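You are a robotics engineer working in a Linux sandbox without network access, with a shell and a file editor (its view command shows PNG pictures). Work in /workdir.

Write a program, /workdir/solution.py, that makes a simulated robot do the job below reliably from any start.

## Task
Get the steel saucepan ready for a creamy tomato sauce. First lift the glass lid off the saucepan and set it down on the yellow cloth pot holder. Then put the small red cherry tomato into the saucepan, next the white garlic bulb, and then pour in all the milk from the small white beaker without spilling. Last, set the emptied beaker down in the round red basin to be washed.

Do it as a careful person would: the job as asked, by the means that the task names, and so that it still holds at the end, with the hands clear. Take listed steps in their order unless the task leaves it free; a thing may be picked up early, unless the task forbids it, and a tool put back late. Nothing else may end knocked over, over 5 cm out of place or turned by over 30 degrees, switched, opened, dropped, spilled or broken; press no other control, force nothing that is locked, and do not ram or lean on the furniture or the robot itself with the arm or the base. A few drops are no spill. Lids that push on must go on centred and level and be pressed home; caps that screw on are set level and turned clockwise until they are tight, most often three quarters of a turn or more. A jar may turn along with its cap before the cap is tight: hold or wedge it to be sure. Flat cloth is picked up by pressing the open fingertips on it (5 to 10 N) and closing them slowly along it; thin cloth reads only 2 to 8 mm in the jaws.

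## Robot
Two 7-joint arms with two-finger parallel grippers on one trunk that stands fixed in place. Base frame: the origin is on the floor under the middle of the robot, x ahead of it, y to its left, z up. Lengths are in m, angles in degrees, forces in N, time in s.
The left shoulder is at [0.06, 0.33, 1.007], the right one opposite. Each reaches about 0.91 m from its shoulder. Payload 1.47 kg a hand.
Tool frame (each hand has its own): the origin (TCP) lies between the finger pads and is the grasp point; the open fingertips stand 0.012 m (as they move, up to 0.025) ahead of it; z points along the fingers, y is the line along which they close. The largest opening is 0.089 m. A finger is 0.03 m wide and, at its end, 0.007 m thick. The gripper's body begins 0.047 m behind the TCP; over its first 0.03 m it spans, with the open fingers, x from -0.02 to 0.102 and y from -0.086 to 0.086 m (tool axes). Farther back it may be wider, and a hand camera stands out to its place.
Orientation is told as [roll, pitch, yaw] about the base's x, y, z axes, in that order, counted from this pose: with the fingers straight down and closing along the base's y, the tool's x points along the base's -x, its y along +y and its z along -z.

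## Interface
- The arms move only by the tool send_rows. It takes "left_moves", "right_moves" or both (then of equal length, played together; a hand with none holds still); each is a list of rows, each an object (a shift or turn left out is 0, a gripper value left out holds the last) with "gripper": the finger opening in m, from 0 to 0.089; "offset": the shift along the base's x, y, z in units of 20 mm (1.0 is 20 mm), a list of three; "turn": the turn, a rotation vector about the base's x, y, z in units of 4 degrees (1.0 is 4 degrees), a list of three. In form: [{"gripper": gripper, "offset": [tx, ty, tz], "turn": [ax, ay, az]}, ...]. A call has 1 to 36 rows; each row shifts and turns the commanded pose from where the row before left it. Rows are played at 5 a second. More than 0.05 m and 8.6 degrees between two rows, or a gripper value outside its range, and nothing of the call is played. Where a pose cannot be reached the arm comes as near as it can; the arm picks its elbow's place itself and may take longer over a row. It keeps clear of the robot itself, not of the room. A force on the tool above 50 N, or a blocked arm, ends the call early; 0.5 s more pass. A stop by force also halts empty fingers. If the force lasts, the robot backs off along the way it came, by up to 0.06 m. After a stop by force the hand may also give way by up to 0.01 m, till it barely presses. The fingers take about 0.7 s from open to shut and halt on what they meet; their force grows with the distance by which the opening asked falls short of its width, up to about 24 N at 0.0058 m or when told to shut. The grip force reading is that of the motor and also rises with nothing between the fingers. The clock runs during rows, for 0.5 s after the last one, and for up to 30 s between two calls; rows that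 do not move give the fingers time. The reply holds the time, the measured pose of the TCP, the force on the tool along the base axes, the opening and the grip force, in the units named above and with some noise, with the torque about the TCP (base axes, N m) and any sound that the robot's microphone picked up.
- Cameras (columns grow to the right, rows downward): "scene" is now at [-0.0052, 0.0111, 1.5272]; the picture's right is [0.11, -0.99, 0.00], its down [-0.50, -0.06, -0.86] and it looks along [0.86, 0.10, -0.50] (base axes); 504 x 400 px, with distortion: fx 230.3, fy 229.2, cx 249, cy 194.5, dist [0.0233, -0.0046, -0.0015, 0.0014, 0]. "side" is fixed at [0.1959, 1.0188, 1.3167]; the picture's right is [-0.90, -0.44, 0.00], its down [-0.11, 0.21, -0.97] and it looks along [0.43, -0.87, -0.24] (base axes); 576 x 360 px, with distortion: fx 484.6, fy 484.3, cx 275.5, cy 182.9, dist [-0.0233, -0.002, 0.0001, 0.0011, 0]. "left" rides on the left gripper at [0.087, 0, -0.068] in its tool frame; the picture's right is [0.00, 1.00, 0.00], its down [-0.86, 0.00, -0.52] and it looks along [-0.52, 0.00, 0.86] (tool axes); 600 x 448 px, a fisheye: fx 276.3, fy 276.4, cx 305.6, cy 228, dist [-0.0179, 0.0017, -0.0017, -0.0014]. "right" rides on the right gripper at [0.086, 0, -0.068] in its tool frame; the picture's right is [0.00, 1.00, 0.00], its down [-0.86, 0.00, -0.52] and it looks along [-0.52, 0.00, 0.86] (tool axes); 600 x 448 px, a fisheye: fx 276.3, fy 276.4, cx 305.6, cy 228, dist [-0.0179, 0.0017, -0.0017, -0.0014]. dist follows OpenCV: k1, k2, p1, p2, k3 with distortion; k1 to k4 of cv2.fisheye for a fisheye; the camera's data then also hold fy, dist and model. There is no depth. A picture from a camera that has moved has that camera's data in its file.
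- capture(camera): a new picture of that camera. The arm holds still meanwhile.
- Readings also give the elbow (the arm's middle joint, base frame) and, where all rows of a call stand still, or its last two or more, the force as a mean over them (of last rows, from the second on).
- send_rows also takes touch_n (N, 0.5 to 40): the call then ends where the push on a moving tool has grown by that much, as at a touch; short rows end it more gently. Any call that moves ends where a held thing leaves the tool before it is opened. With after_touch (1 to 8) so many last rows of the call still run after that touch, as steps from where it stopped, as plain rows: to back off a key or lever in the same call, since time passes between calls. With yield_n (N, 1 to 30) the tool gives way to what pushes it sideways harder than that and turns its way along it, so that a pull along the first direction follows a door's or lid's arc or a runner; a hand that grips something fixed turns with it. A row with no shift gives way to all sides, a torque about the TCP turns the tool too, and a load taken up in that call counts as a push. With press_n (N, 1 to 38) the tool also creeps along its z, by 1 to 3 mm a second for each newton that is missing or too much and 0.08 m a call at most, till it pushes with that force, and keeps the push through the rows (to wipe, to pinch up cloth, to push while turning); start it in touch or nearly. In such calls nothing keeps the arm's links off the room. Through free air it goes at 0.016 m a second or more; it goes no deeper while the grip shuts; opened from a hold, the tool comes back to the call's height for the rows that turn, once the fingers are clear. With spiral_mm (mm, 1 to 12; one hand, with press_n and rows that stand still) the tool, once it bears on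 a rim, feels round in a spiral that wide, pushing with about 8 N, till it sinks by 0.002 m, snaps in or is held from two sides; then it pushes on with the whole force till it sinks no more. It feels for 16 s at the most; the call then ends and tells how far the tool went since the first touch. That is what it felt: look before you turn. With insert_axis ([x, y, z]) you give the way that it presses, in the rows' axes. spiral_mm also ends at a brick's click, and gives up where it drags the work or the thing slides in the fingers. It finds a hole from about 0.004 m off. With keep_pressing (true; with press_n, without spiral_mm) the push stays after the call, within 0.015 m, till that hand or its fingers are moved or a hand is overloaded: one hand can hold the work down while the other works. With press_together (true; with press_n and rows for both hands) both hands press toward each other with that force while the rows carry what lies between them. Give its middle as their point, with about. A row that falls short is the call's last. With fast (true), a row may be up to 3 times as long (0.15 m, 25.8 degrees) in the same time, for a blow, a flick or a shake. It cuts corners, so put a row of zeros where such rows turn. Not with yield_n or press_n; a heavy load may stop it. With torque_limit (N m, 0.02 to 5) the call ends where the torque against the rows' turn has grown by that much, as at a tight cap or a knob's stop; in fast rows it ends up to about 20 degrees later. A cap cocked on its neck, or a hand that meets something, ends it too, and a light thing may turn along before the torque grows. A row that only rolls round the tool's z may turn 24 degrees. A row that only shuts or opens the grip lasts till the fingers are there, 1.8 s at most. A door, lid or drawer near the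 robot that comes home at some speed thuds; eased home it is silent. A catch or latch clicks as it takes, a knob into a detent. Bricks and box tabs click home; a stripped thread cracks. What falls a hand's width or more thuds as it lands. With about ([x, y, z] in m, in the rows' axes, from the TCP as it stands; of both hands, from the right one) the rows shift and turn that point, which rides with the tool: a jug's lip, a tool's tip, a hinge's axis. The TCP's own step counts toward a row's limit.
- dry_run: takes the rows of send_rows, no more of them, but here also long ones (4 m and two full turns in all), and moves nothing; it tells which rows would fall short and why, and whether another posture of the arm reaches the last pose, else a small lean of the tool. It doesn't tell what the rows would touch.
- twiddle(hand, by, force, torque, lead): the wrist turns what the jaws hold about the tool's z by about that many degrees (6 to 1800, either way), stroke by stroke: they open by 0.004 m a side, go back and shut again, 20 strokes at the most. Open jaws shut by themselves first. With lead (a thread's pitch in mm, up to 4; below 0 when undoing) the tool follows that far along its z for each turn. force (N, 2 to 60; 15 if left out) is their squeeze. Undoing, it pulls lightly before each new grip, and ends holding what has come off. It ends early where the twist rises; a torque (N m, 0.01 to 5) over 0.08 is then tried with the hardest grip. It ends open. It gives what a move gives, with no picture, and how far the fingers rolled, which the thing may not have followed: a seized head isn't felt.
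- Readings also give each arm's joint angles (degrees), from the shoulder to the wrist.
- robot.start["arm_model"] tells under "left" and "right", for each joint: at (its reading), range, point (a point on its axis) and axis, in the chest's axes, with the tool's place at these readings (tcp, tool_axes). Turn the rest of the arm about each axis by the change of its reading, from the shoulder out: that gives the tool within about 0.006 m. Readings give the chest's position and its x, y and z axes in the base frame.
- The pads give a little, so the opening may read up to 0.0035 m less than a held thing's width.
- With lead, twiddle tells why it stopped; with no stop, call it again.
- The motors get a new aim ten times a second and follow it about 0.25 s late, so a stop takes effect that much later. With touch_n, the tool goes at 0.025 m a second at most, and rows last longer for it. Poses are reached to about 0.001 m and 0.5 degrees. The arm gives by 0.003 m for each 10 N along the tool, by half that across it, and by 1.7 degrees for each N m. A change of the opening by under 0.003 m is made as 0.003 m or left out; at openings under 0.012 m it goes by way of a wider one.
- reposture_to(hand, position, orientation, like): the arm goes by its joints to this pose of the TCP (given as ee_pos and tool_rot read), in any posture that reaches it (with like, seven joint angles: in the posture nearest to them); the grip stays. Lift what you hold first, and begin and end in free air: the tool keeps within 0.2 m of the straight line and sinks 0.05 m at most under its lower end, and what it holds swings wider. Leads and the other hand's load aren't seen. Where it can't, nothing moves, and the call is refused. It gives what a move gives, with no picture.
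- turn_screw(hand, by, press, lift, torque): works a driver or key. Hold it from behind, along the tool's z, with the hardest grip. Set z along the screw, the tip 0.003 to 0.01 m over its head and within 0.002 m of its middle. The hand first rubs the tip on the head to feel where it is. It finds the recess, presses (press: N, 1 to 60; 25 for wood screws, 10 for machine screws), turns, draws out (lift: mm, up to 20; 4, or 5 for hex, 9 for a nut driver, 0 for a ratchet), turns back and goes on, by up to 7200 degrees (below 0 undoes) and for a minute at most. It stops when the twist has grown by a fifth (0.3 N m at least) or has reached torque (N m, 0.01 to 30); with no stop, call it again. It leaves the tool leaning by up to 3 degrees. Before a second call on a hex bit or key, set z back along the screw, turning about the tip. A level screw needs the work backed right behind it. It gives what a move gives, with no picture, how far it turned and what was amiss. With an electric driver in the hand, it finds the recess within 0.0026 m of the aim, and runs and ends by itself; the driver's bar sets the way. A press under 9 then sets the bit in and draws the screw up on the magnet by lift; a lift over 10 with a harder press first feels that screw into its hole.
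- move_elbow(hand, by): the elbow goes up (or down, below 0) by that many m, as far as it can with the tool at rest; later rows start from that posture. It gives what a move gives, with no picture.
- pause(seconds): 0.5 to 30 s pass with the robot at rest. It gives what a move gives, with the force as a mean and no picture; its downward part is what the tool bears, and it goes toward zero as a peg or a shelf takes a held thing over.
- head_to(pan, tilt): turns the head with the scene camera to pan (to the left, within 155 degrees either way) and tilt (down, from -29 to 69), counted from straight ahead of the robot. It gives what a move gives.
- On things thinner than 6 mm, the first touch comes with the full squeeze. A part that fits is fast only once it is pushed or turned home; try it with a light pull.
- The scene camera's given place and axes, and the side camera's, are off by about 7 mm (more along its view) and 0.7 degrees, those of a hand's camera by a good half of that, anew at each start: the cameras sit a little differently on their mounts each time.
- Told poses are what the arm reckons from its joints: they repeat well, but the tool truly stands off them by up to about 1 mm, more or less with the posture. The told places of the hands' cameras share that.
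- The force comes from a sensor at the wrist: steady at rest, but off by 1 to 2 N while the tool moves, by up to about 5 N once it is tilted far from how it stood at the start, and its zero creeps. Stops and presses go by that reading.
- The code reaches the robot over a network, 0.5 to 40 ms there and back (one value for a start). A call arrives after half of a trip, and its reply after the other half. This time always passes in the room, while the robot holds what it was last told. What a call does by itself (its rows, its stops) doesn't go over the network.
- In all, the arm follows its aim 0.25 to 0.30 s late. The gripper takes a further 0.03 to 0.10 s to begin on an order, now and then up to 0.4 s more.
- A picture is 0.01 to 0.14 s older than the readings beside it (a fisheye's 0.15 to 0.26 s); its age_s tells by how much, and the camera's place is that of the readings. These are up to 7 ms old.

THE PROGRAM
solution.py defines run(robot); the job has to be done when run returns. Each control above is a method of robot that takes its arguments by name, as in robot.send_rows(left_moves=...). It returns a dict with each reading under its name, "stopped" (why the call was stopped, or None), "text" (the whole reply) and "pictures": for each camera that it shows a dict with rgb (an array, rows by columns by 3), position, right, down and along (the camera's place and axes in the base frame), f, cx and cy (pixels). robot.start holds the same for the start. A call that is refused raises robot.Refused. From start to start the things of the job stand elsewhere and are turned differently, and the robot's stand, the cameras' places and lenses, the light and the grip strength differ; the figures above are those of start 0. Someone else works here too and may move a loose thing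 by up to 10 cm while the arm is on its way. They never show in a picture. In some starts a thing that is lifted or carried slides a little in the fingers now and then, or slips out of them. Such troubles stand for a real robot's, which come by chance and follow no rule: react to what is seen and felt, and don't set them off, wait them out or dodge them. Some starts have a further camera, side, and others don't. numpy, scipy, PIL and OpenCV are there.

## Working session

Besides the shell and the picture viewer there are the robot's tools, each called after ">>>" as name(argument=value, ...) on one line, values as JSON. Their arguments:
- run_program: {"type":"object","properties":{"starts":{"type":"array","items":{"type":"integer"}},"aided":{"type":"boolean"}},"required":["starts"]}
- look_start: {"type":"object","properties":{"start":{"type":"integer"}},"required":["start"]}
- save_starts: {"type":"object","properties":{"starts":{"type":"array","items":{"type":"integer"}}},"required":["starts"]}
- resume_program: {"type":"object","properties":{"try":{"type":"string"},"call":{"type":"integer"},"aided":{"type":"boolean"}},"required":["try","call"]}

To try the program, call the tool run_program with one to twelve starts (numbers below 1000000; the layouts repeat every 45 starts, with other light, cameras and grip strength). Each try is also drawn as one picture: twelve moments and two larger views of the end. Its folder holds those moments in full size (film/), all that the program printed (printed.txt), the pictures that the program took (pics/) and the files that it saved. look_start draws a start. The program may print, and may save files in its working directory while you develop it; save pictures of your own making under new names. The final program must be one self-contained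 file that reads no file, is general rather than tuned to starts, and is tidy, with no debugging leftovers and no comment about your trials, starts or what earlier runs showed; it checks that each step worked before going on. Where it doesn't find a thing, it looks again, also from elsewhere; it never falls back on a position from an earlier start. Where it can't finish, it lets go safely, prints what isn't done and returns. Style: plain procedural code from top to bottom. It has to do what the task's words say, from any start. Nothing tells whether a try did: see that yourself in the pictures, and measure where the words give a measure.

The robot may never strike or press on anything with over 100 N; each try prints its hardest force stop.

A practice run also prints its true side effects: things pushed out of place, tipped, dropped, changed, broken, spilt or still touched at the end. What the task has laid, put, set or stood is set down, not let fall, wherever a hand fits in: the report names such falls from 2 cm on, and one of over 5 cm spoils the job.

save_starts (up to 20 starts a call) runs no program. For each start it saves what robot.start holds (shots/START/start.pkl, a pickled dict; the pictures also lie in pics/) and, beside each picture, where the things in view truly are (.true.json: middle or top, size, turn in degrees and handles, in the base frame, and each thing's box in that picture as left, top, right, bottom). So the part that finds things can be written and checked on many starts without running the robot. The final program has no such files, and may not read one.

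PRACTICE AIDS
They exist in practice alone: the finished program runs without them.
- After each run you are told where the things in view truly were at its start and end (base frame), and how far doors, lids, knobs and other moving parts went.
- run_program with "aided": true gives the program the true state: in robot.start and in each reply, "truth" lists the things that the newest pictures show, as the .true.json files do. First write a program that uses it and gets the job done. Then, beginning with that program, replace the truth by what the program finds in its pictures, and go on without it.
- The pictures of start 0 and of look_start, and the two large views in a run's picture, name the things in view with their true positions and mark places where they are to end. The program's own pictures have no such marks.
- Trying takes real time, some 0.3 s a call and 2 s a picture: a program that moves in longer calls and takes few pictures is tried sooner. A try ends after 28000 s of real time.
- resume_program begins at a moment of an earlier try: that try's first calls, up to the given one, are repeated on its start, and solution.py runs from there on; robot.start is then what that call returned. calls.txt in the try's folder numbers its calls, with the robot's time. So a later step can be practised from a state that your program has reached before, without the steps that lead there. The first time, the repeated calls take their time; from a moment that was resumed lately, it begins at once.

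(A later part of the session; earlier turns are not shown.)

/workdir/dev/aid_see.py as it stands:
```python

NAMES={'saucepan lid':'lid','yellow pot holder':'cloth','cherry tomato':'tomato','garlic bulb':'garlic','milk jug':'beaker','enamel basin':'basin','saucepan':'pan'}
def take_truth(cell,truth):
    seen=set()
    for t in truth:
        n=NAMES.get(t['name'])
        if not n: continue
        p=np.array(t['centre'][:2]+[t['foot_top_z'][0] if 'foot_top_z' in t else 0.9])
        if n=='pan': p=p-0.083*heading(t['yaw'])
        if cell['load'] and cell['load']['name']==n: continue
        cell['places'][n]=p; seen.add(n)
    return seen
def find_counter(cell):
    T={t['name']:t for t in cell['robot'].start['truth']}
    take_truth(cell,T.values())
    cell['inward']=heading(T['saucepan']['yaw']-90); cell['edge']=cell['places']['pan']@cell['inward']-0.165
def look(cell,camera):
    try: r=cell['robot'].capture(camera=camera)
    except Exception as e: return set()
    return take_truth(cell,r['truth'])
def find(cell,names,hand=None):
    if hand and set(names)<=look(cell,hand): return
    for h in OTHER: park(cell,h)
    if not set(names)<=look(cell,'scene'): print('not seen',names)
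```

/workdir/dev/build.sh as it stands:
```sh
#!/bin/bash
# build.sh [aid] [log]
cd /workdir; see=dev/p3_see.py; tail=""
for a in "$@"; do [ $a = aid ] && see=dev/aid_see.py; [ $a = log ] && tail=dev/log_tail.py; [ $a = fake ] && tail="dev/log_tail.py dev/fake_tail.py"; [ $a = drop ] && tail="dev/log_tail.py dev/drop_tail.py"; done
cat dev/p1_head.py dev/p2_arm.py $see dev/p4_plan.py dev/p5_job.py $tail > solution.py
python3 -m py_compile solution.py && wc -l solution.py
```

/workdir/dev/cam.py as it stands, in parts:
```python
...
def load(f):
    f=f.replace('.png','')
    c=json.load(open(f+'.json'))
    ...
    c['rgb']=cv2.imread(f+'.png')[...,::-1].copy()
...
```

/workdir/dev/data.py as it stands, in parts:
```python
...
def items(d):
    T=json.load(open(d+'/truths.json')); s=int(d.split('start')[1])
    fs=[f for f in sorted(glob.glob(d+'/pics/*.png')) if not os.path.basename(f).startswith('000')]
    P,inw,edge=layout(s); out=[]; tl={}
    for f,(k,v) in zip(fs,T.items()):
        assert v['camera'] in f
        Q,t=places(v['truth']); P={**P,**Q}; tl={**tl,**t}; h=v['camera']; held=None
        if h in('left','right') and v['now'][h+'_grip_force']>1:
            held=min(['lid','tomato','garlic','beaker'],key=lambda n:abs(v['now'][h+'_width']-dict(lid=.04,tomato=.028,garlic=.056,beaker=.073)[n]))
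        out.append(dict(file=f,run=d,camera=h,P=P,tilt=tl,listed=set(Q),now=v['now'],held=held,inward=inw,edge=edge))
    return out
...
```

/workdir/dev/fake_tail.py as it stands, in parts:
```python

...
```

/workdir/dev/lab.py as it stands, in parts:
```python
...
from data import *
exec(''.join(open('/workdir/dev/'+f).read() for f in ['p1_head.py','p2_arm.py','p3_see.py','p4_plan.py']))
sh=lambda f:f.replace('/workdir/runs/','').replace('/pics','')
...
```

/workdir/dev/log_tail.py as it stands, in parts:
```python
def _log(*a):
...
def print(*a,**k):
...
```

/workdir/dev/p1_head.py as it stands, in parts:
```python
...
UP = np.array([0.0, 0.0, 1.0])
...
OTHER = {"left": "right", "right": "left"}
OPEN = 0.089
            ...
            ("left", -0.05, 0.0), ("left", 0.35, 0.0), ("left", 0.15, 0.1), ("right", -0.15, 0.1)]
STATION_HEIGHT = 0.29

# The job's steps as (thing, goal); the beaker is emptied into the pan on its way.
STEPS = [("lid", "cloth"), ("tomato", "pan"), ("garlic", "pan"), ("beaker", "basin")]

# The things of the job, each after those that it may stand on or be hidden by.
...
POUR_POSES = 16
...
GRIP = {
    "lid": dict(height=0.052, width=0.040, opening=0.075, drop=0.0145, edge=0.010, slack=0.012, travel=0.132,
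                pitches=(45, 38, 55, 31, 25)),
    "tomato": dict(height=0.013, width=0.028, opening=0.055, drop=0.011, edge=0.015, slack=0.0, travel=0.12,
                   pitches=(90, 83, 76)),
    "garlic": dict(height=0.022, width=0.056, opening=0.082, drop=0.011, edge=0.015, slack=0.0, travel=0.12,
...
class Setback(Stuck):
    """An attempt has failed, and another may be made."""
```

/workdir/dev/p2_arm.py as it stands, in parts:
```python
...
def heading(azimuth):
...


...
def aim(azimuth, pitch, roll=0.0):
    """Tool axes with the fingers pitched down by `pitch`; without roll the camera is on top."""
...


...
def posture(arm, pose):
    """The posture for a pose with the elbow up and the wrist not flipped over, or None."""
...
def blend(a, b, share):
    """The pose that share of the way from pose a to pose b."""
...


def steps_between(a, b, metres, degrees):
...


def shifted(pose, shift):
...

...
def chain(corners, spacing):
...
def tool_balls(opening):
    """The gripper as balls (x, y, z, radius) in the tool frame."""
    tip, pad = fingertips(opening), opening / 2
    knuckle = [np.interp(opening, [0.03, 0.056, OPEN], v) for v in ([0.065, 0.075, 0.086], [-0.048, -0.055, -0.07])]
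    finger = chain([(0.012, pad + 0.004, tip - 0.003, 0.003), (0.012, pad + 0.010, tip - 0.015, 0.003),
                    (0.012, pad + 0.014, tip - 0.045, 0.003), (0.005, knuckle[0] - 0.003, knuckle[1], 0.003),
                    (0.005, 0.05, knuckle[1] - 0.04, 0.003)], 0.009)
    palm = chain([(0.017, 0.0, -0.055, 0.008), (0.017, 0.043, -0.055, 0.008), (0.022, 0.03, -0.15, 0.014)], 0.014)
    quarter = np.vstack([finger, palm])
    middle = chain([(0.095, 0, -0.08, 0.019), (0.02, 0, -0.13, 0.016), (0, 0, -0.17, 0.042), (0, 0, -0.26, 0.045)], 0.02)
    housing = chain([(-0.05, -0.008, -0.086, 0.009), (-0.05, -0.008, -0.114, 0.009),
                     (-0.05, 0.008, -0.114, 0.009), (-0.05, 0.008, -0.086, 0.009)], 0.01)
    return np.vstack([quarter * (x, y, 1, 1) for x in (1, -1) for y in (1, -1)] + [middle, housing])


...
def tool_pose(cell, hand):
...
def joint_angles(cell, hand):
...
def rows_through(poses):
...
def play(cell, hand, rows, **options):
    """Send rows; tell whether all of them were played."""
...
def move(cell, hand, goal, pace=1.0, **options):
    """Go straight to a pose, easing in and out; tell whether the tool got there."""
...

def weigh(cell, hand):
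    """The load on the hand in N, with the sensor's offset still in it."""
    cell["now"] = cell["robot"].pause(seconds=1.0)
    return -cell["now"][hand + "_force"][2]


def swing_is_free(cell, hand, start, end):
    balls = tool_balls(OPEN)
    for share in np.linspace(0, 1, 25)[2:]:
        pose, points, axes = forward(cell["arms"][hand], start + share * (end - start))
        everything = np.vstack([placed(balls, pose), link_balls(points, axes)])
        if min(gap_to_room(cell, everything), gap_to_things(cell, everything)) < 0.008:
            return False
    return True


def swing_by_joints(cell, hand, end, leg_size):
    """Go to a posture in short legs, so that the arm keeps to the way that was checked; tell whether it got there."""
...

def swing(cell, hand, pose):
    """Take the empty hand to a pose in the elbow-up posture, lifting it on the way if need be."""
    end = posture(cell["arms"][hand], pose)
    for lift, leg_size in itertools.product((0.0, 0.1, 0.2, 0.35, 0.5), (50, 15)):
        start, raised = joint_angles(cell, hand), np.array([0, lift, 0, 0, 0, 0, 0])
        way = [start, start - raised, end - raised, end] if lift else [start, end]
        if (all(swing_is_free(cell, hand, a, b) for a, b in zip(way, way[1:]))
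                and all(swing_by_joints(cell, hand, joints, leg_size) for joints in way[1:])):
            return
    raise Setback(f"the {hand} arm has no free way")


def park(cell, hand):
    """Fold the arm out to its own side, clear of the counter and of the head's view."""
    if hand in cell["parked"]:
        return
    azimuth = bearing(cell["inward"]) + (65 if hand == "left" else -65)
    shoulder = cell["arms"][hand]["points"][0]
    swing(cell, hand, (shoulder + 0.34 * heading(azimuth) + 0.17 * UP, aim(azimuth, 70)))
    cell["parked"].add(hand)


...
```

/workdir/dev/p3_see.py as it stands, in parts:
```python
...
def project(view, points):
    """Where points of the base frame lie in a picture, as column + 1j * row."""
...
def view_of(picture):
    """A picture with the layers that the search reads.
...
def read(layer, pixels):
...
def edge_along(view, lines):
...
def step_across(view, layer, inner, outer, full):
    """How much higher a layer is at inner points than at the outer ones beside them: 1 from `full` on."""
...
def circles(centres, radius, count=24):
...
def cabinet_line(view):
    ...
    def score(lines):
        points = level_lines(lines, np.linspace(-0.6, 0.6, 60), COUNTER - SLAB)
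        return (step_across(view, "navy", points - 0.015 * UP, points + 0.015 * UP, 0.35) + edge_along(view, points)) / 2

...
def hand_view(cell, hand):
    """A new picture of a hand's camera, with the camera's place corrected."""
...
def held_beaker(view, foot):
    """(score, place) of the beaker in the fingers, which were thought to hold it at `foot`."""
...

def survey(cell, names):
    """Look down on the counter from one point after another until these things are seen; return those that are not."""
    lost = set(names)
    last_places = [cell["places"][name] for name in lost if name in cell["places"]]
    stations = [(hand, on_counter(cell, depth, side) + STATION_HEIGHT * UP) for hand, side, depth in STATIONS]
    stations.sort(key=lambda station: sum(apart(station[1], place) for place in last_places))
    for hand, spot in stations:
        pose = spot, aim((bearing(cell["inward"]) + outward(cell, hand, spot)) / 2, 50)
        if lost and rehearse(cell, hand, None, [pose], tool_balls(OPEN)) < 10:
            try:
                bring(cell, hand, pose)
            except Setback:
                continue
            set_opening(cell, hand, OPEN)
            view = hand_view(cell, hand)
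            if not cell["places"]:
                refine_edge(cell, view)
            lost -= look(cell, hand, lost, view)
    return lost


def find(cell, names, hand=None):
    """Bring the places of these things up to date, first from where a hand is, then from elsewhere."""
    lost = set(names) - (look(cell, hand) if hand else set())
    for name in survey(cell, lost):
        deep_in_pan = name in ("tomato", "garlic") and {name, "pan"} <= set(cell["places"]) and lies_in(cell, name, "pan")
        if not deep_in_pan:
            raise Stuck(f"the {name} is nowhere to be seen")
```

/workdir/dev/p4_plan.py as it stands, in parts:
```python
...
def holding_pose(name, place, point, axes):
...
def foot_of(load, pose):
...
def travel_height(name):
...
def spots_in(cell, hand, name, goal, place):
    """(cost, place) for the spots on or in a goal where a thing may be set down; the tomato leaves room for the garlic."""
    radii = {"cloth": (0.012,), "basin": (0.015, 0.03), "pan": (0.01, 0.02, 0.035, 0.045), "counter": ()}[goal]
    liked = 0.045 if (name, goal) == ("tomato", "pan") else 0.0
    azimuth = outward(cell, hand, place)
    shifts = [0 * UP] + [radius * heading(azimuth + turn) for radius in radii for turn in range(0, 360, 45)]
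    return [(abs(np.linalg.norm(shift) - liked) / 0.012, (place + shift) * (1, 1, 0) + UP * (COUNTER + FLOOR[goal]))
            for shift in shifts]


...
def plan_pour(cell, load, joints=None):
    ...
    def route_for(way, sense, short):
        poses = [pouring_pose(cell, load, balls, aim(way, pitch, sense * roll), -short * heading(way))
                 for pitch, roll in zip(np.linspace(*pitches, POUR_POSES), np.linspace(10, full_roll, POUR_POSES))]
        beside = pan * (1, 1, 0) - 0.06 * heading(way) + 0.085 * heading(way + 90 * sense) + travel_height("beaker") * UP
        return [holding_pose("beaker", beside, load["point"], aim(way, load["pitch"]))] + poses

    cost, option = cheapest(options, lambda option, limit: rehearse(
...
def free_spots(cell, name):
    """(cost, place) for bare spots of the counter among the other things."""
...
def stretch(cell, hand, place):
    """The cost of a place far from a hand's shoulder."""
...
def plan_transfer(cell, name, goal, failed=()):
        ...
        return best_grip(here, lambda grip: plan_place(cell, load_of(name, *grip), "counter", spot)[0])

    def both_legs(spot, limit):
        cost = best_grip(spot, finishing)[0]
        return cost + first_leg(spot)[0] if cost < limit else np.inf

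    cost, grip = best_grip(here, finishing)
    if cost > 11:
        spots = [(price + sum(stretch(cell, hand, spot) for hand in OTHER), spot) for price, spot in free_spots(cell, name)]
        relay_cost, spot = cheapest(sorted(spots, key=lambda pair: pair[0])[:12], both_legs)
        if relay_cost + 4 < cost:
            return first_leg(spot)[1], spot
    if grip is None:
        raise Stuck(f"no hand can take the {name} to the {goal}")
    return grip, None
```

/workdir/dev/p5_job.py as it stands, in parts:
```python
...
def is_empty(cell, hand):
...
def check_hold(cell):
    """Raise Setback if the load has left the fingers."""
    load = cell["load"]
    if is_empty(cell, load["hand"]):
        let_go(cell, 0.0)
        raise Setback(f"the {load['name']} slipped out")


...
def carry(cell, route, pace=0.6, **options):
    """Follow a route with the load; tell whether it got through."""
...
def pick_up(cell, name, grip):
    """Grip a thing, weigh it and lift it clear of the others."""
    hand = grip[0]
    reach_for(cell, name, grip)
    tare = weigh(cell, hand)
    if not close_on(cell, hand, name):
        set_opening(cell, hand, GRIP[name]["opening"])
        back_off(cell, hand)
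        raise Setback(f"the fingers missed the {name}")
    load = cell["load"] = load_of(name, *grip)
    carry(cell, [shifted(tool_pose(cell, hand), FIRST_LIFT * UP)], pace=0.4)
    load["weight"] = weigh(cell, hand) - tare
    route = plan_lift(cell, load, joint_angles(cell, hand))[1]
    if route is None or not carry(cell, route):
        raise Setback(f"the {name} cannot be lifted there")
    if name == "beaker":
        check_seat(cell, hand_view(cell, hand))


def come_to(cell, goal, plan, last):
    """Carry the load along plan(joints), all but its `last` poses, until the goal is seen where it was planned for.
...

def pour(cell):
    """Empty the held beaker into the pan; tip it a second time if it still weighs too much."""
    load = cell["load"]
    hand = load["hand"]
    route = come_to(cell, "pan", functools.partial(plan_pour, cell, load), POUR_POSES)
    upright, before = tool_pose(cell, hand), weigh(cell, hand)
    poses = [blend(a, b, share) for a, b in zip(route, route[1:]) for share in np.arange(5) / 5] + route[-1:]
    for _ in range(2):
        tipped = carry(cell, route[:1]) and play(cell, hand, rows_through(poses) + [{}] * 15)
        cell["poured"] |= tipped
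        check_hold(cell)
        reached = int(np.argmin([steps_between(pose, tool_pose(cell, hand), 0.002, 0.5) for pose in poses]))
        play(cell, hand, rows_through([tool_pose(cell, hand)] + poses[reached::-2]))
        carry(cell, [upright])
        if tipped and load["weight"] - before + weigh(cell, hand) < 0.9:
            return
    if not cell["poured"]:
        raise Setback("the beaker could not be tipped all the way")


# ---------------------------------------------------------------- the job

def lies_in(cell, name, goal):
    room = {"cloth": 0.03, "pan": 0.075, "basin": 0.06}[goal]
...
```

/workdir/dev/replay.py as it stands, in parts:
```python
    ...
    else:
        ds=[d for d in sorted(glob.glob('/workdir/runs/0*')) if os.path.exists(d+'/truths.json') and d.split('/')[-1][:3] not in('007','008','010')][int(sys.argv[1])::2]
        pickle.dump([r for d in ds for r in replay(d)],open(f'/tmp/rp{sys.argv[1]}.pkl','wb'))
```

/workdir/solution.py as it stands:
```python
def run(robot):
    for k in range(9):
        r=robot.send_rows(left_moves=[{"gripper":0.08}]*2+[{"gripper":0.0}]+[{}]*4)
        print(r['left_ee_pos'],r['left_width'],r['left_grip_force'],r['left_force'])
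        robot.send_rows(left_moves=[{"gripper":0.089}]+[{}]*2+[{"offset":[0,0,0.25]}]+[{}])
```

View /tmp/m.png

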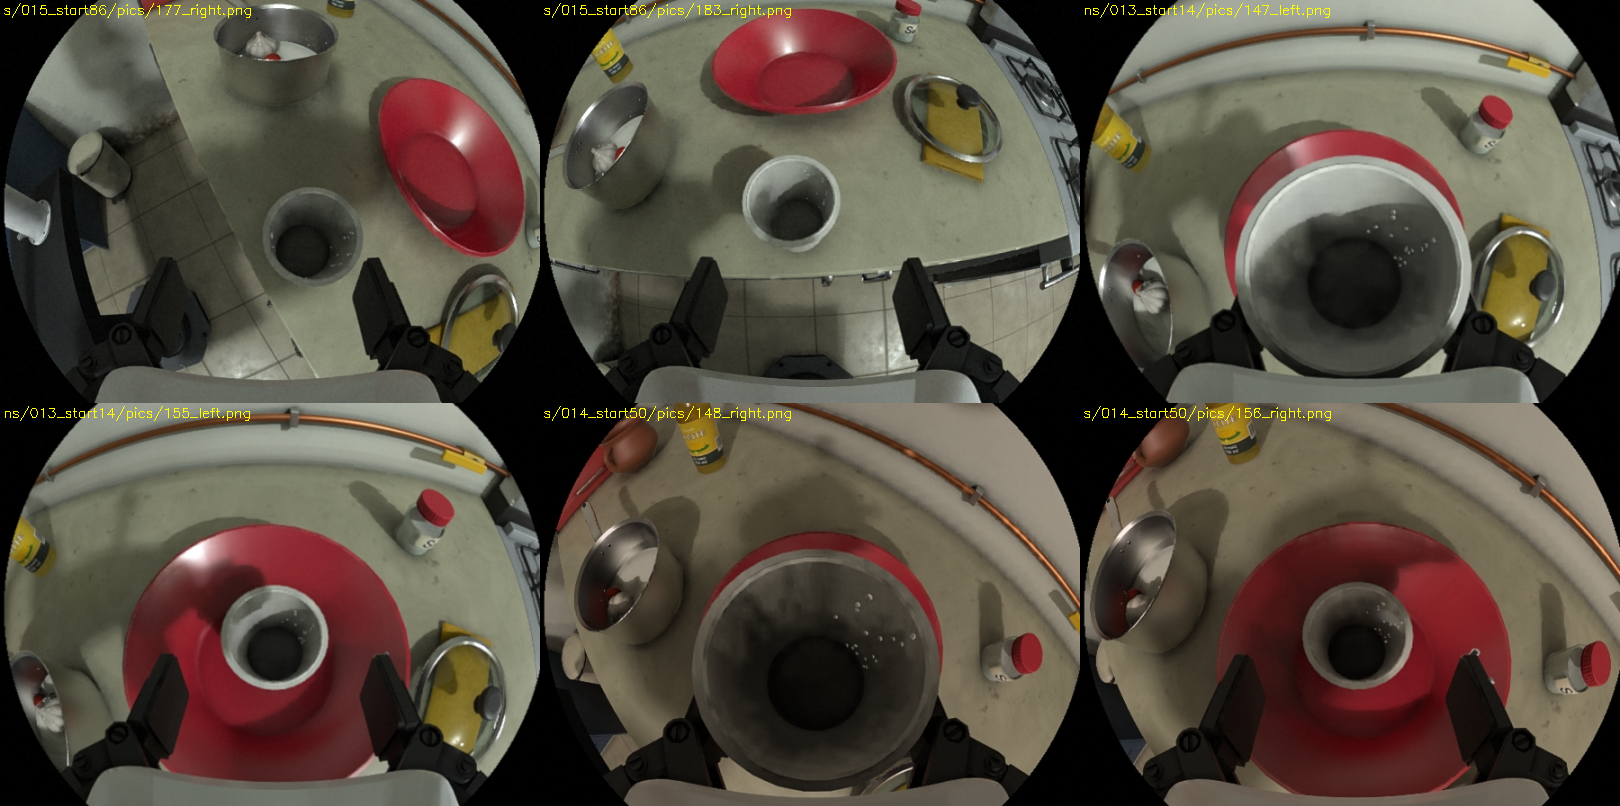

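```bash
cd /workdir && python3 - <<'E'
p='dev/p2_arm.py'; s=open(p).read()
old=s[s.index('def swing(cell'):s.index('def park(')]
new='''def swing(cell, hand, pose):
    """Take the empty hand to a pose in the elbow-up posture, raising or folding the arm on the way if need be."""
    end = posture(cell["arms"][hand], pose)
    for (lift, fold), leg_size in itertools.product(DETOURS, (50, 15)):
        start, detour = joint_angles(cell, hand), np.radians([0, -lift, 0, fold, 0, 0, 0])
        way = [start, start + detour, end + detour, end] if lift else [start, end]
        if (all(swing_is_free(cell, hand, a, b) for a, b in zip(way, way[1:]))
                and all(swing_by_joints(cell, hand, joints, leg_size) for joints in way[1:])):
            return
    raise Setback(f"the {hand} arm has no free way")


'''
s=s.replace(old,new); open(p,'w').write(s)
p='dev/p1_head.py'; s=open(p).read()
s=s.replace('''STATION_HEIGHT = 0.29
''','''STATION_HEIGHT = 0.29

# Ways for a swinging arm to pass over things and under the shelf: (raising of the shoulder, folding of the elbow).
DETOURS = [(0, 0), (6, 0), (12, 18), (12, 0), (20, 30), (20, 15), (20, 0), (30, 45), (30, 20), (30, 0)]
''')
open(p,'w').write(s)
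p='dev/p5_job.py'; s=open(p).read()
s=s.replace('''    load = cell["load"]
    if is_empty(cell, load["hand"]):
''','''    load = cell["load"]
    if cell["now"]["stopped"]:
        cell["now"] = cell["robot"].pause(seconds=0.7)
    if is_empty(cell, load["hand"]):
''')
s=s.replace('''    """Raise Setback if the load has left the fingers."""''','''    """Raise Setback if the load has left the fingers, which after a stop get the time to shut."""''')
s=s.replace('''    """Grip a thing, weigh it and lift it clear of the others."""''','''    """Grip a thing, lift it gently clear of the others and weigh it."""''')
s=s.replace('''    load["weight"] = weigh(cell, hand) - tare
    route = plan_lift(cell, load, joint_angles(cell, hand))[1]
    if route is None or not carry(cell, route):
        raise Setback(f"the {name} cannot be lifted there")
''','''    route = plan_lift(cell, load, joint_angles(cell, hand))[1]
    if route is None or not carry(cell, route, pace=0.3):
        raise Setback(f"the {name} cannot be lifted there")
    load["weight"] = weigh(cell, hand) - tare
''')
s=s.replace("FIRST_LIFT * UP)], pace=0.4)","FIRST_LIFT * UP)], pace=0.3)")
open(p,'w').write(s)
E
cat > dev/drop_tail.py <<'E'

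# ---- fake slip-outs
_done=set(); _pl=plan_lift
def plan_lift(cell,load,joints):
    n,h=load['name'],load['hand']
    if n!='beaker' and n not in _done:
        _done.add(n); _log('   FAKE drop',n)
        move(cell,h,shifted(tool_pose(cell,h),0.015*UP))
        play(cell,h,[{'gripper':min(OPEN,GRIP[n]['width']+.012)}]+[{}]*3+[{'gripper':0.0262 if n=='tomato' else 0.0}]+[{}]*4)
        joints=joint_angles(cell,h)
    return _pl(cell,load,joints)
E
dev/build.sh drop
```

```text
1251 solution.py
```

>>> run_program(starts=[57,61,62,64,65,66], aided=true)

```text
start 57: the program ran to its end; ended at 418 s after 182 calls; force stops 0; side effects: none; picture: runs/017_start57/film.png
truly, at the start (base frame, m): saucepan lid middle [0.68, 0.27, 1.015], turned 0.0 degrees; yellow pot holder middle [0.719, -0.255, 0.905], its own corners [[0.797, -0.332, 0.903], [0.797, -0.331, 0.909], [0.612, -0.259, 0.909], [0.611, -0.263, 0.903]], 58% lying open; cherry tomato middle [0.582, -0.186, 0.914], turned -85.0 degrees; saucepan middle [0.68, 0.353, 0.949], turned 90.0 degrees; garlic bulb middle [0.61, -0.094, 0.926], turned 161.0 degrees; milk jug middle [0.544, 0.116, 0.943], turned 118.0 degrees; enamel basin middle [0.827, -0.004, 0.936], turned 95.0 degrees
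truly, at the end (base frame, m): saucepan lid middle [0.717, -0.25, 0.939], turned -67.0 degrees; yellow pot holder middle [0.719, -0.255, 0.905], its own corners [[0.797, -0.332, 0.903], [0.797, -0.331, 0.909], [0.612, -0.259, 0.909], [0.611, -0.263, 0.903]], 58% lying open; cherry tomato middle [0.722, 0.307, 0.919], turned 47.0 degrees; saucepan middle [0.68, 0.353, 0.949], turned 90.0 degrees; garlic bulb middle [0.686, 0.23, 0.931], turned -170.0 degrees; milk jug middle [0.826, -0.004, 0.947], turned 85.0 degrees; enamel basin middle [0.827, -0.004, 0.936], turned 95.0 degrees; cooker back left knob middle [0.45, -0.686, 0.833], turned to 0.0 degrees (shut 0.0, open 160.0); cooker front left knob middle [0.45, -0.57, 0.833], turned to 0.0 degrees (shut 0.0, open 160.0)
truly, parts that move: microwave start button slides from 0 (shut) to 2 (open) mm: -0 at the start, -0 to -0 on the way, -0 at the end; cooker front left knob turns from 0 (shut) to 160 (open) degrees: 0 at the start, 0 to 0 on the way, 0 at the end; cooker back left knob turns from 0 (shut) to 160 (open) degrees: 0 at the start, 0 to 0 on the way, 0 at the end; microwave stop button slides from 0 (shut) to 2 (open) mm: -0 at the start, -0 to -0 on the way, -0 at the end; cooker back right knob turns from 0 (shut) to 160 (open) degrees: 0 at the start, 0 to 0 on the way, 0 at the end; cooker gas cock turns from 0 (shut) to 90 (open) degrees: 90 at the start, 90 to 90 on the way, 90 at the end; cooker front right knob turns from 0 (shut) to 160 (open) degrees: 0 at the start, 0 to 0 on the way, 0 at the end; bread bin lid turns from 0 (shut) to 78 (open) degrees: -0 at the start, -0 to -0 on the way, -0 at the end
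Trying again: the lid slipped out.
Trying again: the tomato slipped out.
Trying again: the garlic slipped out.

start 61: the program ran to its end; ended at 464 s after 209 calls; force stops 0; side effects: none; picture: runs/017_start61/film.png
truly, at the start (base frame, m): saucepan lid middle [0.68, 0.17, 1.015], turned 0.0 degrees; yellow pot holder middle [0.719, -0.355, 0.905], its own corners [[0.797, -0.432, 0.903], [0.797, -0.431, 0.909], [0.612, -0.359, 0.909], [0.611, -0.363, 0.903]], 58% lying open; cherry tomato middle [0.578, -0.27, 0.914], turned 4.0 degrees; saucepan middle [0.68, 0.253, 0.949], turned 90.0 degrees; garlic bulb middle [0.565, -0.092, 0.926], turned 135.0 degrees; milk jug middle [0.57, 0.01, 0.943], turned 0.0 degrees; enamel basin middle [0.762, -0.075, 0.936], turned 95.0 degrees
truly, at the end (base frame, m): saucepan lid middle [0.722, -0.349, 0.939], turned -51.0 degrees; yellow pot holder middle [0.719, -0.355, 0.905], its own corners [[0.797, -0.432, 0.903], [0.797, -0.431, 0.909], [0.612, -0.359, 0.909], [0.611, -0.363, 0.903]], 58% lying open; cherry tomato middle [0.714, 0.122, 0.918], turned 129.0 degrees; saucepan middle [0.68, 0.253, 0.949], turned 90.0 degrees; garlic bulb middle [0.655, 0.162, 0.921], turned -61.0 degrees; milk jug middle [0.776, -0.067, 0.947], turned -13.0 degrees; enamel basin middle [0.762, -0.075, 0.936], turned 95.0 degrees; cooker front left knob middle [0.45, -0.67, 0.833], turned to 0.0 degrees (shut 0.0, open 160.0); cooker back left knob middle [0.45, -0.786, 0.833], turned to 0.0 degrees (shut 0.0, open 160.0)
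truly, parts that move: cooker front left knob turns from 0 (shut) to 160 (open) degrees: 0 at the start, 0 to 0 on the way, 0 at the end; cooker back left knob turns from 0 (shut) to 160 (open) degrees: 0 at the start, 0 to 0 on the way, 0 at the end; bread bin lid turns from 0 (shut) to 78 (open) degrees: -0 at the start, -0 to -0 on the way, -0 at the end; cooker gas cock turns from 0 (shut) to 90 (open) degrees: 90 at the start, 90 to 90 on the way, 90 at the end
Trying again: the lid slipped out.
Trying again: the tomato slipped out.
Trying again: the garlic slipped out.

start 62: the program ran to its end; ended at 485 s after 216 calls; force stops 0; side effects: none; picture: runs/017_start62/film.png
truly, at the start (base frame, m): saucepan lid middle [0.68, 0.22, 1.015], turned 0.0 degrees; yellow pot holder middle [0.719, -0.305, 0.905], its own corners [[0.797, -0.382, 0.903], [0.797, -0.381, 0.909], [0.612, -0.309, 0.909], [0.611, -0.313, 0.903]], 58% lying open; cherry tomato middle [0.577, -0.127, 0.914], turned 117.0 degrees; saucepan middle [0.68, 0.303, 0.949], turned 90.0 degrees; garlic bulb middle [0.554, -0.274, 0.926], turned 84.0 degrees; milk jug middle [0.567, 0.0, 0.943], turned -114.0 degrees; enamel basin middle [0.76, -0.05, 0.936], turned 0.0 degrees; microwave stop button middle [0.72, -0.147, 1.489], slid to -0.0 (shut 0.0, open 0.002); microwave start button middle [0.72, -0.191, 1.489], slid to -0.0 (shut 0.0, open 0.002)
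truly, at the end (base frame, m): saucepan lid middle [0.728, -0.304, 0.939], turned -30.0 degrees; yellow pot holder middle [0.719, -0.305, 0.905], its own corners [[0.797, -0.382, 0.903], [0.797, -0.381, 0.909], [0.612, -0.309, 0.909], [0.611, -0.313, 0.903]], 58% lying open; cherry tomato middle [0.719, 0.229, 0.919], turned 135.0 degrees; saucepan middle [0.68, 0.303, 0.949], turned 90.0 degrees; garlic bulb middle [0.688, 0.199, 0.931], turned 124.0 degrees; milk jug middle [0.773, -0.058, 0.947], turned -116.0 degrees; enamel basin middle [0.76, -0.05, 0.936], turned 0.0 degrees; cooker front left knob middle [0.45, -0.62, 0.833], turned to 0.0 degrees (shut 0.0, open 160.0); cooker back left knob middle [0.45, -0.736, 0.833], turned to 0.0 degrees (shut 0.0, open 160.0)
truly, parts that move: microwave stop button slides from 0 (shut) to 2 (open) mm: -0 at the start, -0 to -0 on the way, -0 at the end; microwave start button slides from 0 (shut) to 2 (open) mm: -0 at the start, -0 to -0 on the way, -0 at the end; cooker front left knob turns from 0 (shut) to 160 (open) degrees: 0 at the start, 0 to 0 on the way, 0 at the end; cooker back left knob turns from 0 (shut) to 160 (open) degrees: 0 at the start, 0 to 0 on the way, 0 at the end; microwave door turns from 0 (shut) to 100 (open) degrees: 0 at the start, 0 to 0 on the way, 0 at the end; cooker gas cock turns from 0 (shut) to 90 (open) degrees: 90 at the start, 90 to 90 on the way, 90 at the end; cooker back right knob turns from 0 (shut) to 160 (open) degrees: 0 at the start, 0 to 0 on the way, 0 at the end; bread bin lid turns from 0 (shut) to 78 (open) degrees: -0 at the start, -0 to -0 on the way, -0 at the end
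Trying again: the lid slipped out.
Trying again: the tomato slipped out.
Trying again: the garlic slipped out.

start 64: the program ran to its end; ended at 486 s after 212 calls; force stops 0; side effects: none; picture: runs/017_start64/film.png
truly, at the start (base frame, m): saucepan lid middle [0.68, 0.22, 1.015], turned 0.0 degrees; yellow pot holder middle [0.719, -0.305, 0.905], its own corners [[0.797, -0.382, 0.903], [0.797, -0.381, 0.909], [0.612, -0.309, 0.909], [0.611, -0.313, 0.903]], 58% lying open; cherry tomato middle [0.568, -0.365, 0.914], turned 21.0 degrees; saucepan middle [0.68, 0.303, 0.949], turned 90.0 degrees; garlic bulb middle [0.574, -0.1, 0.926], turned -138.0 degrees; milk jug middle [0.557, 0.034, 0.943], turned 62.0 degrees; enamel basin middle [0.787, -0.062, 0.936], turned -8.0 degrees
truly, at the end (base frame, m): saucepan lid middle [0.712, -0.3, 0.939], turned -51.0 degrees; yellow pot holder middle [0.719, -0.305, 0.905], its own corners [[0.797, -0.382, 0.903], [0.797, -0.38, 0.909], [0.612, -0.309, 0.909], [0.611, -0.313, 0.903]], 58% lying open; cherry tomato middle [0.73, 0.235, 0.919], turned 22.0 degrees; saucepan middle [0.68, 0.303, 0.949], turned 90.0 degrees; garlic bulb middle [0.686, 0.244, 0.931], turned -142.0 degrees; milk jug middle [0.803, -0.056, 0.947], turned 46.0 degrees; enamel basin middle [0.787, -0.062, 0.936], turned -8.0 degrees; cooker front left knob middle [0.45, -0.62, 0.833], turned to 0.0 degrees (shut 0.0, open 160.0); cooker back left knob middle [0.45, -0.736, 0.833], turned to 0.0 degrees (shut 0.0, open 160.0)
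truly, parts that move: microwave start button slides from 0 (shut) to 2 (open) mm: -0 at the start, -0 to -0 on the way, -0 at the end; cooker front left knob turns from 0 (shut) to 160 (open) degrees: 0 at the start, 0 to 0 on the way, 0 at the end; cooker back left knob turns from 0 (shut) to 160 (open) degrees: 0 at the start, 0 to 0 on the way, 0 at the end; bread bin lid turns from 0 (shut) to 78 (open) degrees: -0 at the start, -0 to -0 on the way, -0 at the end; microwave stop button slides from 0 (shut) to 2 (open) mm: -0 at the start, -0 to -0 on the way, -0 at the end; microwave door turns from 0 (shut) to 100 (open) degrees: 0 at the start, 0 to 0 on the way, 0 at the end; cooker gas cock turns from 0 (shut) to 90 (open) degrees: 90 at the start, 90 to 90 on the way, 90 at the end; right grocery cupboard door turns from 0 (shut) to 100 (open) degrees: 0 at the start, 0 to 0 on the way, 0 at the end
Trying again: the lid slipped out.
Trying again: the tomato slipped out.
Trying again: the garlic slipped out.

start 65: the program ran to its end; ended at 416 s after 191 calls; force stops 0; side effects: none; picture: runs/017_start65/film.png
truly, at the start (base frame, m): saucepan lid middle [0.68, 0.17, 1.015], turned 0.0 degrees; yellow pot holder middle [0.719, -0.355, 0.905], its own corners [[0.797, -0.432, 0.903], [0.797, -0.431, 0.909], [0.612, -0.359, 0.909], [0.611, -0.363, 0.903]], 58% lying open; cherry tomato middle [0.583, -0.198, 0.914], turned -83.0 degrees; saucepan middle [0.68, 0.253, 0.949], turned 90.0 degrees; garlic bulb middle [0.574, -0.088, 0.926], turned 82.0 degrees; milk jug middle [0.57, 0.01, 0.943], turned 0.0 degrees; enamel basin middle [0.76, -0.1, 0.936], turned 0.0 degrees
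truly, at the end (base frame, m): saucepan lid middle [0.719, -0.352, 0.939], turned -51.0 degrees; yellow pot holder middle [0.719, -0.355, 0.905], its own corners [[0.797, -0.432, 0.903], [0.797, -0.431, 0.909], [0.612, -0.359, 0.909], [0.611, -0.363, 0.903]], 58% lying open; cherry tomato middle [0.687, 0.223, 0.919], turned 158.0 degrees; saucepan middle [0.68, 0.253, 0.949], turned 90.0 degrees; garlic bulb middle [0.643, 0.19, 0.921], turned -174.0 degrees; milk jug middle [0.778, -0.094, 0.947], turned -18.0 degrees; enamel basin middle [0.76, -0.1, 0.936], turned 0.0 degrees; cooker front left knob middle [0.45, -0.67, 0.833], turned to 0.0 degrees (shut 0.0, open 160.0); cooker back left knob middle [0.45, -0.786, 0.833], turned to 0.0 degrees (shut 0.0, open 160.0)
truly, parts that move: microwave start button slides from 0 (shut) to 2 (open) mm: -0 at the start, -0 to -0 on the way, -0 at the end; microwave stop button slides from 0 (shut) to 2 (open) mm: -0 at the start, -0 to -0 on the way, -0 at the end; cooker front left knob turns from 0 (shut) to 160 (open) degrees: 0 at the start, 0 to 0 on the way, 0 at the end; cooker back left knob turns from 0 (shut) to 160 (open) degrees: 0 at the start, 0 to 0 on the way, 0 at the end; bread bin lid turns from 0 (shut) to 78 (open) degrees: -0 at the start, -0 to -0 on the way, -0 at the end; microwave door turns from 0 (shut) to 100 (open) degrees: 0 at the start, 0 to 0 on the way, 0 at the end; cooker gas cock turns from 0 (shut) to 90 (open) degrees: 90 at the start, 90 to 90 on the way, 90 at the end; cooker back right knob turns from 0 (shut) to 160 (open) degrees: 0 at the start, 0 to 0 on the way, 0 at the end
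Trying again: the lid slipped out.
Trying again: the tomato slipped out.
Trying again: the garlic slipped out.

start 66: the program ran to its end; ended at 474 s after 214 calls; force stops 0; side effects: none; picture: runs/017_start66/film.png
truly, at the start (base frame, m): saucepan lid middle [0.68, 0.22, 1.015], turned 0.0 degrees; yellow pot holder middle [0.719, -0.305, 0.905], its own corners [[0.797, -0.382, 0.903], [0.797, -0.381, 0.909], [0.612, -0.309, 0.909], [0.611, -0.313, 0.903]], 58% lying open; cherry tomato middle [0.541, -0.404, 0.914], turned 135.0 degrees; saucepan middle [0.68, 0.303, 0.949], turned 90.0 degrees; garlic bulb middle [0.543, -0.051, 0.926], turned -169.0 degrees; milk jug middle [0.552, 0.065, 0.943], turned -18.0 degrees; enamel basin middle [0.76, -0.05, 0.936], turned 0.0 degrees; microwave stop button middle [0.72, -0.147, 1.489], slid to -0.0 (shut 0.0, open 0.002); microwave start button middle [0.72, -0.191, 1.489], slid to -0.0 (shut 0.0, open 0.002)
truly, at the end (base frame, m): saucepan lid middle [0.72, -0.301, 0.939], turned -29.0 degrees; yellow pot holder middle [0.719, -0.305, 0.905], its own corners [[0.797, -0.382, 0.903], [0.797, -0.381, 0.909], [0.612, -0.309, 0.909], [0.611, -0.313, 0.903]], 58% lying open; cherry tomato middle [0.656, 0.16, 0.92], turned 176.0 degrees; saucepan middle [0.68, 0.304, 0.949], turned 90.0 degrees; garlic bulb middle [0.705, 0.265, 0.931], turned -140.0 degrees; milk jug middle [0.772, -0.058, 0.947], turned -25.0 degrees; enamel basin middle [0.76, -0.05, 0.936], turned 0.0 degrees; cooker front left knob middle [0.45, -0.62, 0.833], turned to 0.0 degrees (shut 0.0, open 160.0); cooker back left knob middle [0.45, -0.736, 0.833], turned to 0.0 degrees (shut 0.0, open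 160.0)
truly, parts that move: microwave stop button slides from 0 (shut) to 2 (open) mm: -0 at the start, -0 to -0 on the way, -0 at the end; microwave start button slides from 0 (shut) to 2 (open) mm: -0 at the start, -0 to -0 on the way, -0 at the end; cooker front left knob turns from 0 (shut) to 160 (open) degrees: 0 at the start, 0 to 0 on the way, 0 at the end; cooker back left knob turns from 0 (shut) to 160 (open) degrees: 0 at the start, 0 to 0 on the way, 0 at the end; bread bin lid turns from 0 (shut) to 78 (open) degrees: -0 at the start, -0 to -0 on the way, -0 at the end; microwave door turns from 0 (shut) to 100 (open) degrees: 0 at the start, 0 to 0 on the way, 0 at the end; cooker gas cock turns from 0 (shut) to 90 (open) degrees: 90 at the start, 90 to 90 on the way, 90 at the end
Trying again: the lid slipped out.
Trying again: the tomato slipped out.
Trying again: the garlic slipped out.
```

```bash
cd /workdir && cat dev/lab.py | head -60; cat > /tmp/t.py <<'E'
import json,glob,os,re,sys
exec(''.join(open('dev/'+f).read() for f in ['p1_head.py','p2_arm.py','p3_see.py']))
res={0:[],1:[]}
for d in sorted(glob.glob('runs/01[3457]_*')):
    T=json.load(open(d+'/truths.json')); pics=sorted(glob.glob(d+'/pics/*.png'))
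    pics=[p for p in pics if not os.path.basename(p).startswith('000')]
    log=open(d+'/log.txt').read().split('\n')
    keys=list(T)
    if len(pics)!=len(keys): print(d,len(pics),len(keys)); continue
    pour=[int(l.split()[0]) for l in log if re.match(r'\d+ send_r . 36 \{\}',l)]
    for i,l in enumerate(log):
        if l.startswith('   seat'):
            k=log[i-1].split()[0]; p=pics[keys.index(k)]
            j=json.load(open(p[:-4]+'.json')); pic={a:np.array(b) if isinstance(b,list) else b for a,b in j.items()}
            pic['rgb']=cv2.imread(p)[...,::-1]; v=view_of(pic)
            t=[t for t in T[k]['truth'] if 'milk' in t['name']]
            if not t: continue
            foot=np.array(t[0]['centre'])-.043*UP
            s,foot=held_beaker(v,foot)
            fl=np.median(read(v['light'],project(v,circles(foot[None]+.005*UP,.012))))
            rim=np.median(read(v['light'],project(v,circles(foot[None]+.085*UP,.038))))
            res[int(bool(pour) and int(k)>pour[-1])].append((round(float(fl-rim),2),p))
for k in res:
    r=sorted(res[k]); print(k,len(r),[x[0] for x in r]); print(r[:2],r[-2:])
E
python3 /tmp/t.py
```

```text
import sys,time; sys.path.insert(0,'/workdir/dev')
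from data import *
exec(''.join(open('/workdir/dev/'+f).read() for f in ['p1_head.py','p2_arm.py','p3_see.py','p4_plan.py']))
sh=lambda f:f.replace('/workdir/runs/','').replace('/pics','')
CAL={}
def calib(its):
    """camera shift per (run,hand)"""
    f='/tmp/cal2.pkl'
    if not CAL and os.path.exists(f): CAL.update(pickle.load(open(f,'rb')))
    for i in its:
        k=(i['run'],i['camera'])
        if i['camera'] in OTHER and not i['held'] and CAL.get(k,(0.5,))[0]<.75 and i['file'] not in CAL:
            c=dict(now=i['now']); CAL[i['file']]=1
            CAL[k]=max(CAL.get(k,(0.5,np.zeros(3))),camera_error(view_of(load(i['file'])),tool_pose(c,i['camera']),width(c,i['camera'])),key=lambda p:p[0])
    pickle.dump(CAL,open(f,'wb'))
def getview(i,blank=True):
    c=dict(now=i['now']); h=i['camera']; pose=tool_pose(c,h); v=view_of(load(i['file']))
    v['position']=v['position']+pose[1]@CAL.get((i['run'],h),(0,np.zeros(3)))[1]
    if blank:
        blank_out_hand(v,pose,width(c,h))
        if i['held'] and i['held']!='lid': blank_out_thing(v,i['held'],i['P'][i['held']])
    return v
def draw(im,v,pts,col):
    for z in project(v,np.array(pts)).ravel(): cv2.circle(im,(int(z.real+.5),int(z.imag+.5)),1,col,-1)
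def hand_items(pat='/workdir/runs/0*'):
    its=[i for i in all_items(pat) if i['camera'] in OTHER and '007_' not in i['file']]; calib(its); return its
def crop(im,px,label,size=220,grow=1.5):
    c=px.mean(); h=int(max(50,np.abs(px-c).max()*grow)); k=size/2/h; M=np.float32([[k,0,size/2-c.real*k],[0,k,size/2-c.imag*k]])
    im=cv2.warpAffine(im,M,(size,size),flags=cv2.INTER_AREA)
    for j,l in enumerate(label.split('\n')): cv2.putText(im,l,(2,12+13*j),0,.4,(0,255,255),1)
    return im
def sheet(ims,f,cols=7):
    while len(ims)%cols: ims.append(ims[0]*0)
    cv2.imwrite(f,np.vstack([np.hstack(ims[k:k+cols]) for k in range(0,len(ims),cols)]))
0 74 [-0.56, -0.56, -0.54, -0.53, -0.51, -0.51, -0.51, -0.5, -0.5, -0.5, -0.5, -0.5, -0.5, -0.5, -0.5, -0.5, -0.49, -0.49, -0.49, -0.49, -0.49, -0.49, -0.49, -0.48, -0.48, -0.48, -0.48, -0.48, -0.48, -0.48, -0.48, -0.47, -0.47, -0.47, -0.47, -0.47, -0.46, -0.46, -0.45, -0.44, -0.41, -0.39, -0.34, -0.33, -0.33, -0.33, -0.33, -0.31, -0.31, -0.3, -0.3, -0.29, -0.28, -0.27, -0.26, -0.25, -0.25, -0.25, -0.24, -0.21, -0.21, -0.2, -0.2, -0.2, -0.19, -0.18, -0.18, -0.17, -0.16, -0.15, -0.12, -0.06, 0.21, 0.39]
[(-0.56, 'runs/013_start4/pics/147_left.png'), (-0.56, 'runs/015_start60/pics/164_left.png')] [(0.21, 'runs/014_start74/pics/191_right.png'), (0.39, 'runs/015_start59/pics/144_left.png')]
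1 45 [-1.89, -1.89, -1.77, -1.72, -1.71, -1.71, -1.7, -1.69, -1.69, -1.66, -1.64, -1.63, -1.61, -1.61, -1.61, -1.61, -1.59, -1.57, -1.56, -1.55, -1.55, -1.55, -1.52, -1.52, -1.51, -1.49, -1.49, -1.48, -1.44, -1.43, -1.41, -1.41, -1.4, -1.39, -1.39, -1.37, -1.36, -1.35, -1.34, -1.34, -1.32, -1.31, -1.12, -1.11, -0.89]
[(-1.89, 'runs/014_start78/pics/173_right.png'), (-1.89, 'runs/014_start89/pics/149_left.png')] [(-1.11, 'runs/015_start54/pics/214_right.png'), (-0.89, 'runs/014_start74/pics/204_right.png')]
```

```bash
cd /workdir && python3 - <<'E'
p='dev/p3_see.py'; s=open(p).read()
s=s.replace('''def survey(cell, names):''','''def is_drained(cell):
    """Whether the hand's camera sees the held beaker's dark bottom, which milk would cover."""
    load = cell["load"]
    view = hand_view(cell, load["hand"])
    foot = held_beaker(view, foot_of(load, tool_pose(cell, load["hand"])))[1]
    bottom, rim = (np.median(read(view["light"], project(view, circles(foot[None] + height * UP, radius))))
                   for radius, height in ((0.012, 0.005), (0.038, 0.085)))
    return bottom - rim < -0.75


def survey(cell, names):''')
open(p,'w').write(s)
p='dev/p2_arm.py'; s=open(p).read()
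s=s.replace(s[s.index('def weigh('):s.index('def swing_is_free')],''); open(p,'w').write(s)
p='dev/p5_job.py'; s=open(p).read()
s=s.replace('''    tare = weigh(cell, hand)
''','').replace('''    load["weight"] = weigh(cell, hand) - tare
''','').replace("Grip a thing, lift it gently clear of the others and weigh it.","Grip a thing and lift it gently clear of the others.")
old=s[s.index('def pour(cell)'):s.index('# ---------------------------------------------------------------- the job')]
new='''def pour(cell):
    """Empty the held beaker into the pan; tip it a second time if milk still shows in it."""
    load = cell["load"]
    hand = load["hand"]
    for _ in range(2):
        route = come_to(cell, "pan", functools.partial(plan_pour, cell, load), POUR_POSES)
        upright = tool_pose(cell, hand)
        poses = [blend(a, b, share) for a, b in zip(route, route[1:]) for share in np.arange(5) / 5] + route[-1:]
        tipped = carry(cell, route[:1]) and play(cell, hand, rows_through(poses) + [{}] * 15)
        check_hold(cell)
        reached = int(np.argmin([steps_between(pose, tool_pose(cell, hand), 0.002, 0.5) for pose in poses]))
        play(cell, hand, rows_through([tool_pose(cell, hand)] + poses[reached::-2]))
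        carry(cell, [upright])
        if not tipped:
            raise Setback("the beaker could not be tipped all the way")
        if is_drained(cell):
            break
    else:
        print("Some milk may be left in the beaker.")
    cell["poured"] = True


'''
s=s.replace(old,new); open(p,'w').write(s)
E
dev/build.sh; python3 -m pyflakes solution.py 2>&1 | head; awk 'length>120{print FILENAME":"FNR": "length}' solution.py; python3 - <<'E'
import re,ast
s=open('/workdir/solution.py').read(); t=ast.parse(s)
names=[n.name for n in t.body if isinstance(n,(ast.FunctionDef,ast.ClassDef))]+[n.targets[0].id for n in t.body if isinstance(n,ast.Assign)]
print([n for n in names if len(re.findall(r'\b'+n+r'\b',s))<2])
E
```

```text
1199 solution.py
python3.13: No module named pyflakes
solution.py:210: 121
solution.py:589: 121
solution.py:743: 122
solution.py:832: 123
solution.py:893: 121
solution.py:950: 124
['run']
```

```bash
cd /workdir && for n in 210 589 743 832 893 950; do sed -n "${n}p" solution.py; done; python3 - <<'E'
def rep(p,a,b):
    s=open(p).read(); assert a in s,a; open(p,'w').write(s.replace(a,b))
rep('dev/p2_arm.py','''    middle = chain([(0.095, 0, -0.08, 0.019), (0.02, 0, -0.13, 0.016), (0, 0, -0.17, 0.042), (0, 0, -0.26, 0.045)], 0.02)''','''    middle = chain([(0.095, 0, -0.08, 0.019), (0.02, 0, -0.13, 0.016),
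                    (0, 0, -0.17, 0.042), (0, 0, -0.26, 0.045)], 0.02)''')
rep('dev/p3_see.py','''        return (step_across(view, "navy", points - 0.015 * UP, points + 0.015 * UP, 0.35) + edge_along(view, points)) / 2''','''        blue_below = step_across(view, "navy", points - 0.015 * UP, points + 0.015 * UP, 0.35)
        return (blue_below + edge_along(view, points)) / 2''')
rep('dev/p3_see.py','''        deep_in_pan = name in ("tomato", "garlic") and {name, "pan"} <= set(cell["places"]) and lies_in(cell, name, "pan")
        if not deep_in_pan:''','''        known = name in cell["places"] and "pan" in cell["places"]
        hidden_in_pan = known and name in ("tomato", "garlic") and lies_in(cell, name, "pan")
        if not hidden_in_pan:''')
rep('dev/p4_plan.py','''(cost, place) for the spots on or in a goal where a thing may be set down; the tomato leaves room for the garlic.''','''(cost, place) for the spots of a goal where a thing may be set down; the tomato leaves room for the garlic.''')
rep('dev/p4_plan.py','''        beside = pan * (1, 1, 0) - 0.06 * heading(way) + 0.085 * heading(way + 90 * sense) + travel_height("beaker") * UP
        return [holding_pose("beaker", beside, load["point"], aim(way, load["pitch"]))] + poses''','''        beside = pan * (1, 1, 0) - 0.06 * heading(way) + 0.085 * heading(way + 90 * sense)
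        upright = holding_pose("beaker", beside + travel_height("beaker") * UP, load["point"], aim(way, load["pitch"]))
        return [upright] + poses''')
rep('dev/p4_plan.py','''        spots = [(price + sum(stretch(cell, hand, spot) for hand in OTHER), spot) for price, spot in free_spots(cell, name)]''','''        spots = [(price + sum(stretch(cell, hand, spot) for hand in OTHER), spot)
                 for price, spot in free_spots(cell, name)]''')
E
dev/build.sh;  awk 'length>120{print FILENAME":"FNR": "length}' solution.py; grep -n -B3 -A1 "^# ------" solution.py | grep -v "^--" | cut -c1-80; cp solution.py /tmp/final_v1.py
```

```text
    middle = chain([(0.095, 0, -0.08, 0.019), (0.02, 0, -0.13, 0.016), (0, 0, -0.17, 0.042), (0, 0, -0.26, 0.045)], 0.02)
        return (step_across(view, "navy", points - 0.015 * UP, points + 0.015 * UP, 0.35) + edge_along(view, points)) / 2
        deep_in_pan = name in ("tomato", "garlic") and {name, "pan"} <= set(cell["places"]) and lies_in(cell, name, "pan")
    """(cost, place) for the spots on or in a goal where a thing may be set down; the tomato leaves room for the garlic."""
        beside = pan * (1, 1, 0) - 0.06 * heading(way) + 0.085 * heading(way + 90 * sense) + travel_height("beaker") * UP
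        spots = [(price + sum(stretch(cell, hand, spot) for hand in OTHER), spot) for price, spot in free_spots(cell, name)]
1204 solution.py
91-class Setback(Stuck):
92-    """An attempt has failed, and another may be made."""
93-
94:# ---------------------------------------------------------------- the arms' 
95-
306-    return worst
307-
308-
309:# ---------------------------------------------------------------- moving th
310-
414-    swing(cell, hand, pose)
415-
416-
417:# ---------------------------------------------------------------- reading p
418-
575-                 lattice(*[np.linspace(-0.014, 0.014, 21)] * 3), 0.0014, np.
576-
577-
578:# ---------------------------------------------------------------- finding t
579-
747-        if not hidden_in_pan:
748-            raise Stuck(f"the {name} is nowhere to be seen")
749-
750:# ---------------------------------------------------------------- choosing 
751-
961-    return grip, None
962-
963-
964:# ---------------------------------------------------------------- handling 
965-
1145-    cell["poured"] = True
1146-
1147-
1148:# ---------------------------------------------------------------- the job
1149-
```

```bash
cd /workdir && sed -i '1i\\' dev/p2_arm.py && sed -i '1i\\' dev/p4_plan.py && dev/build.sh && grep -n -B3 "^# ------" solution.py | grep -c '^[0-9]*-$' && cp solution.py /tmp/final_v1.py
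```

```text
1206 solution.py
14
```

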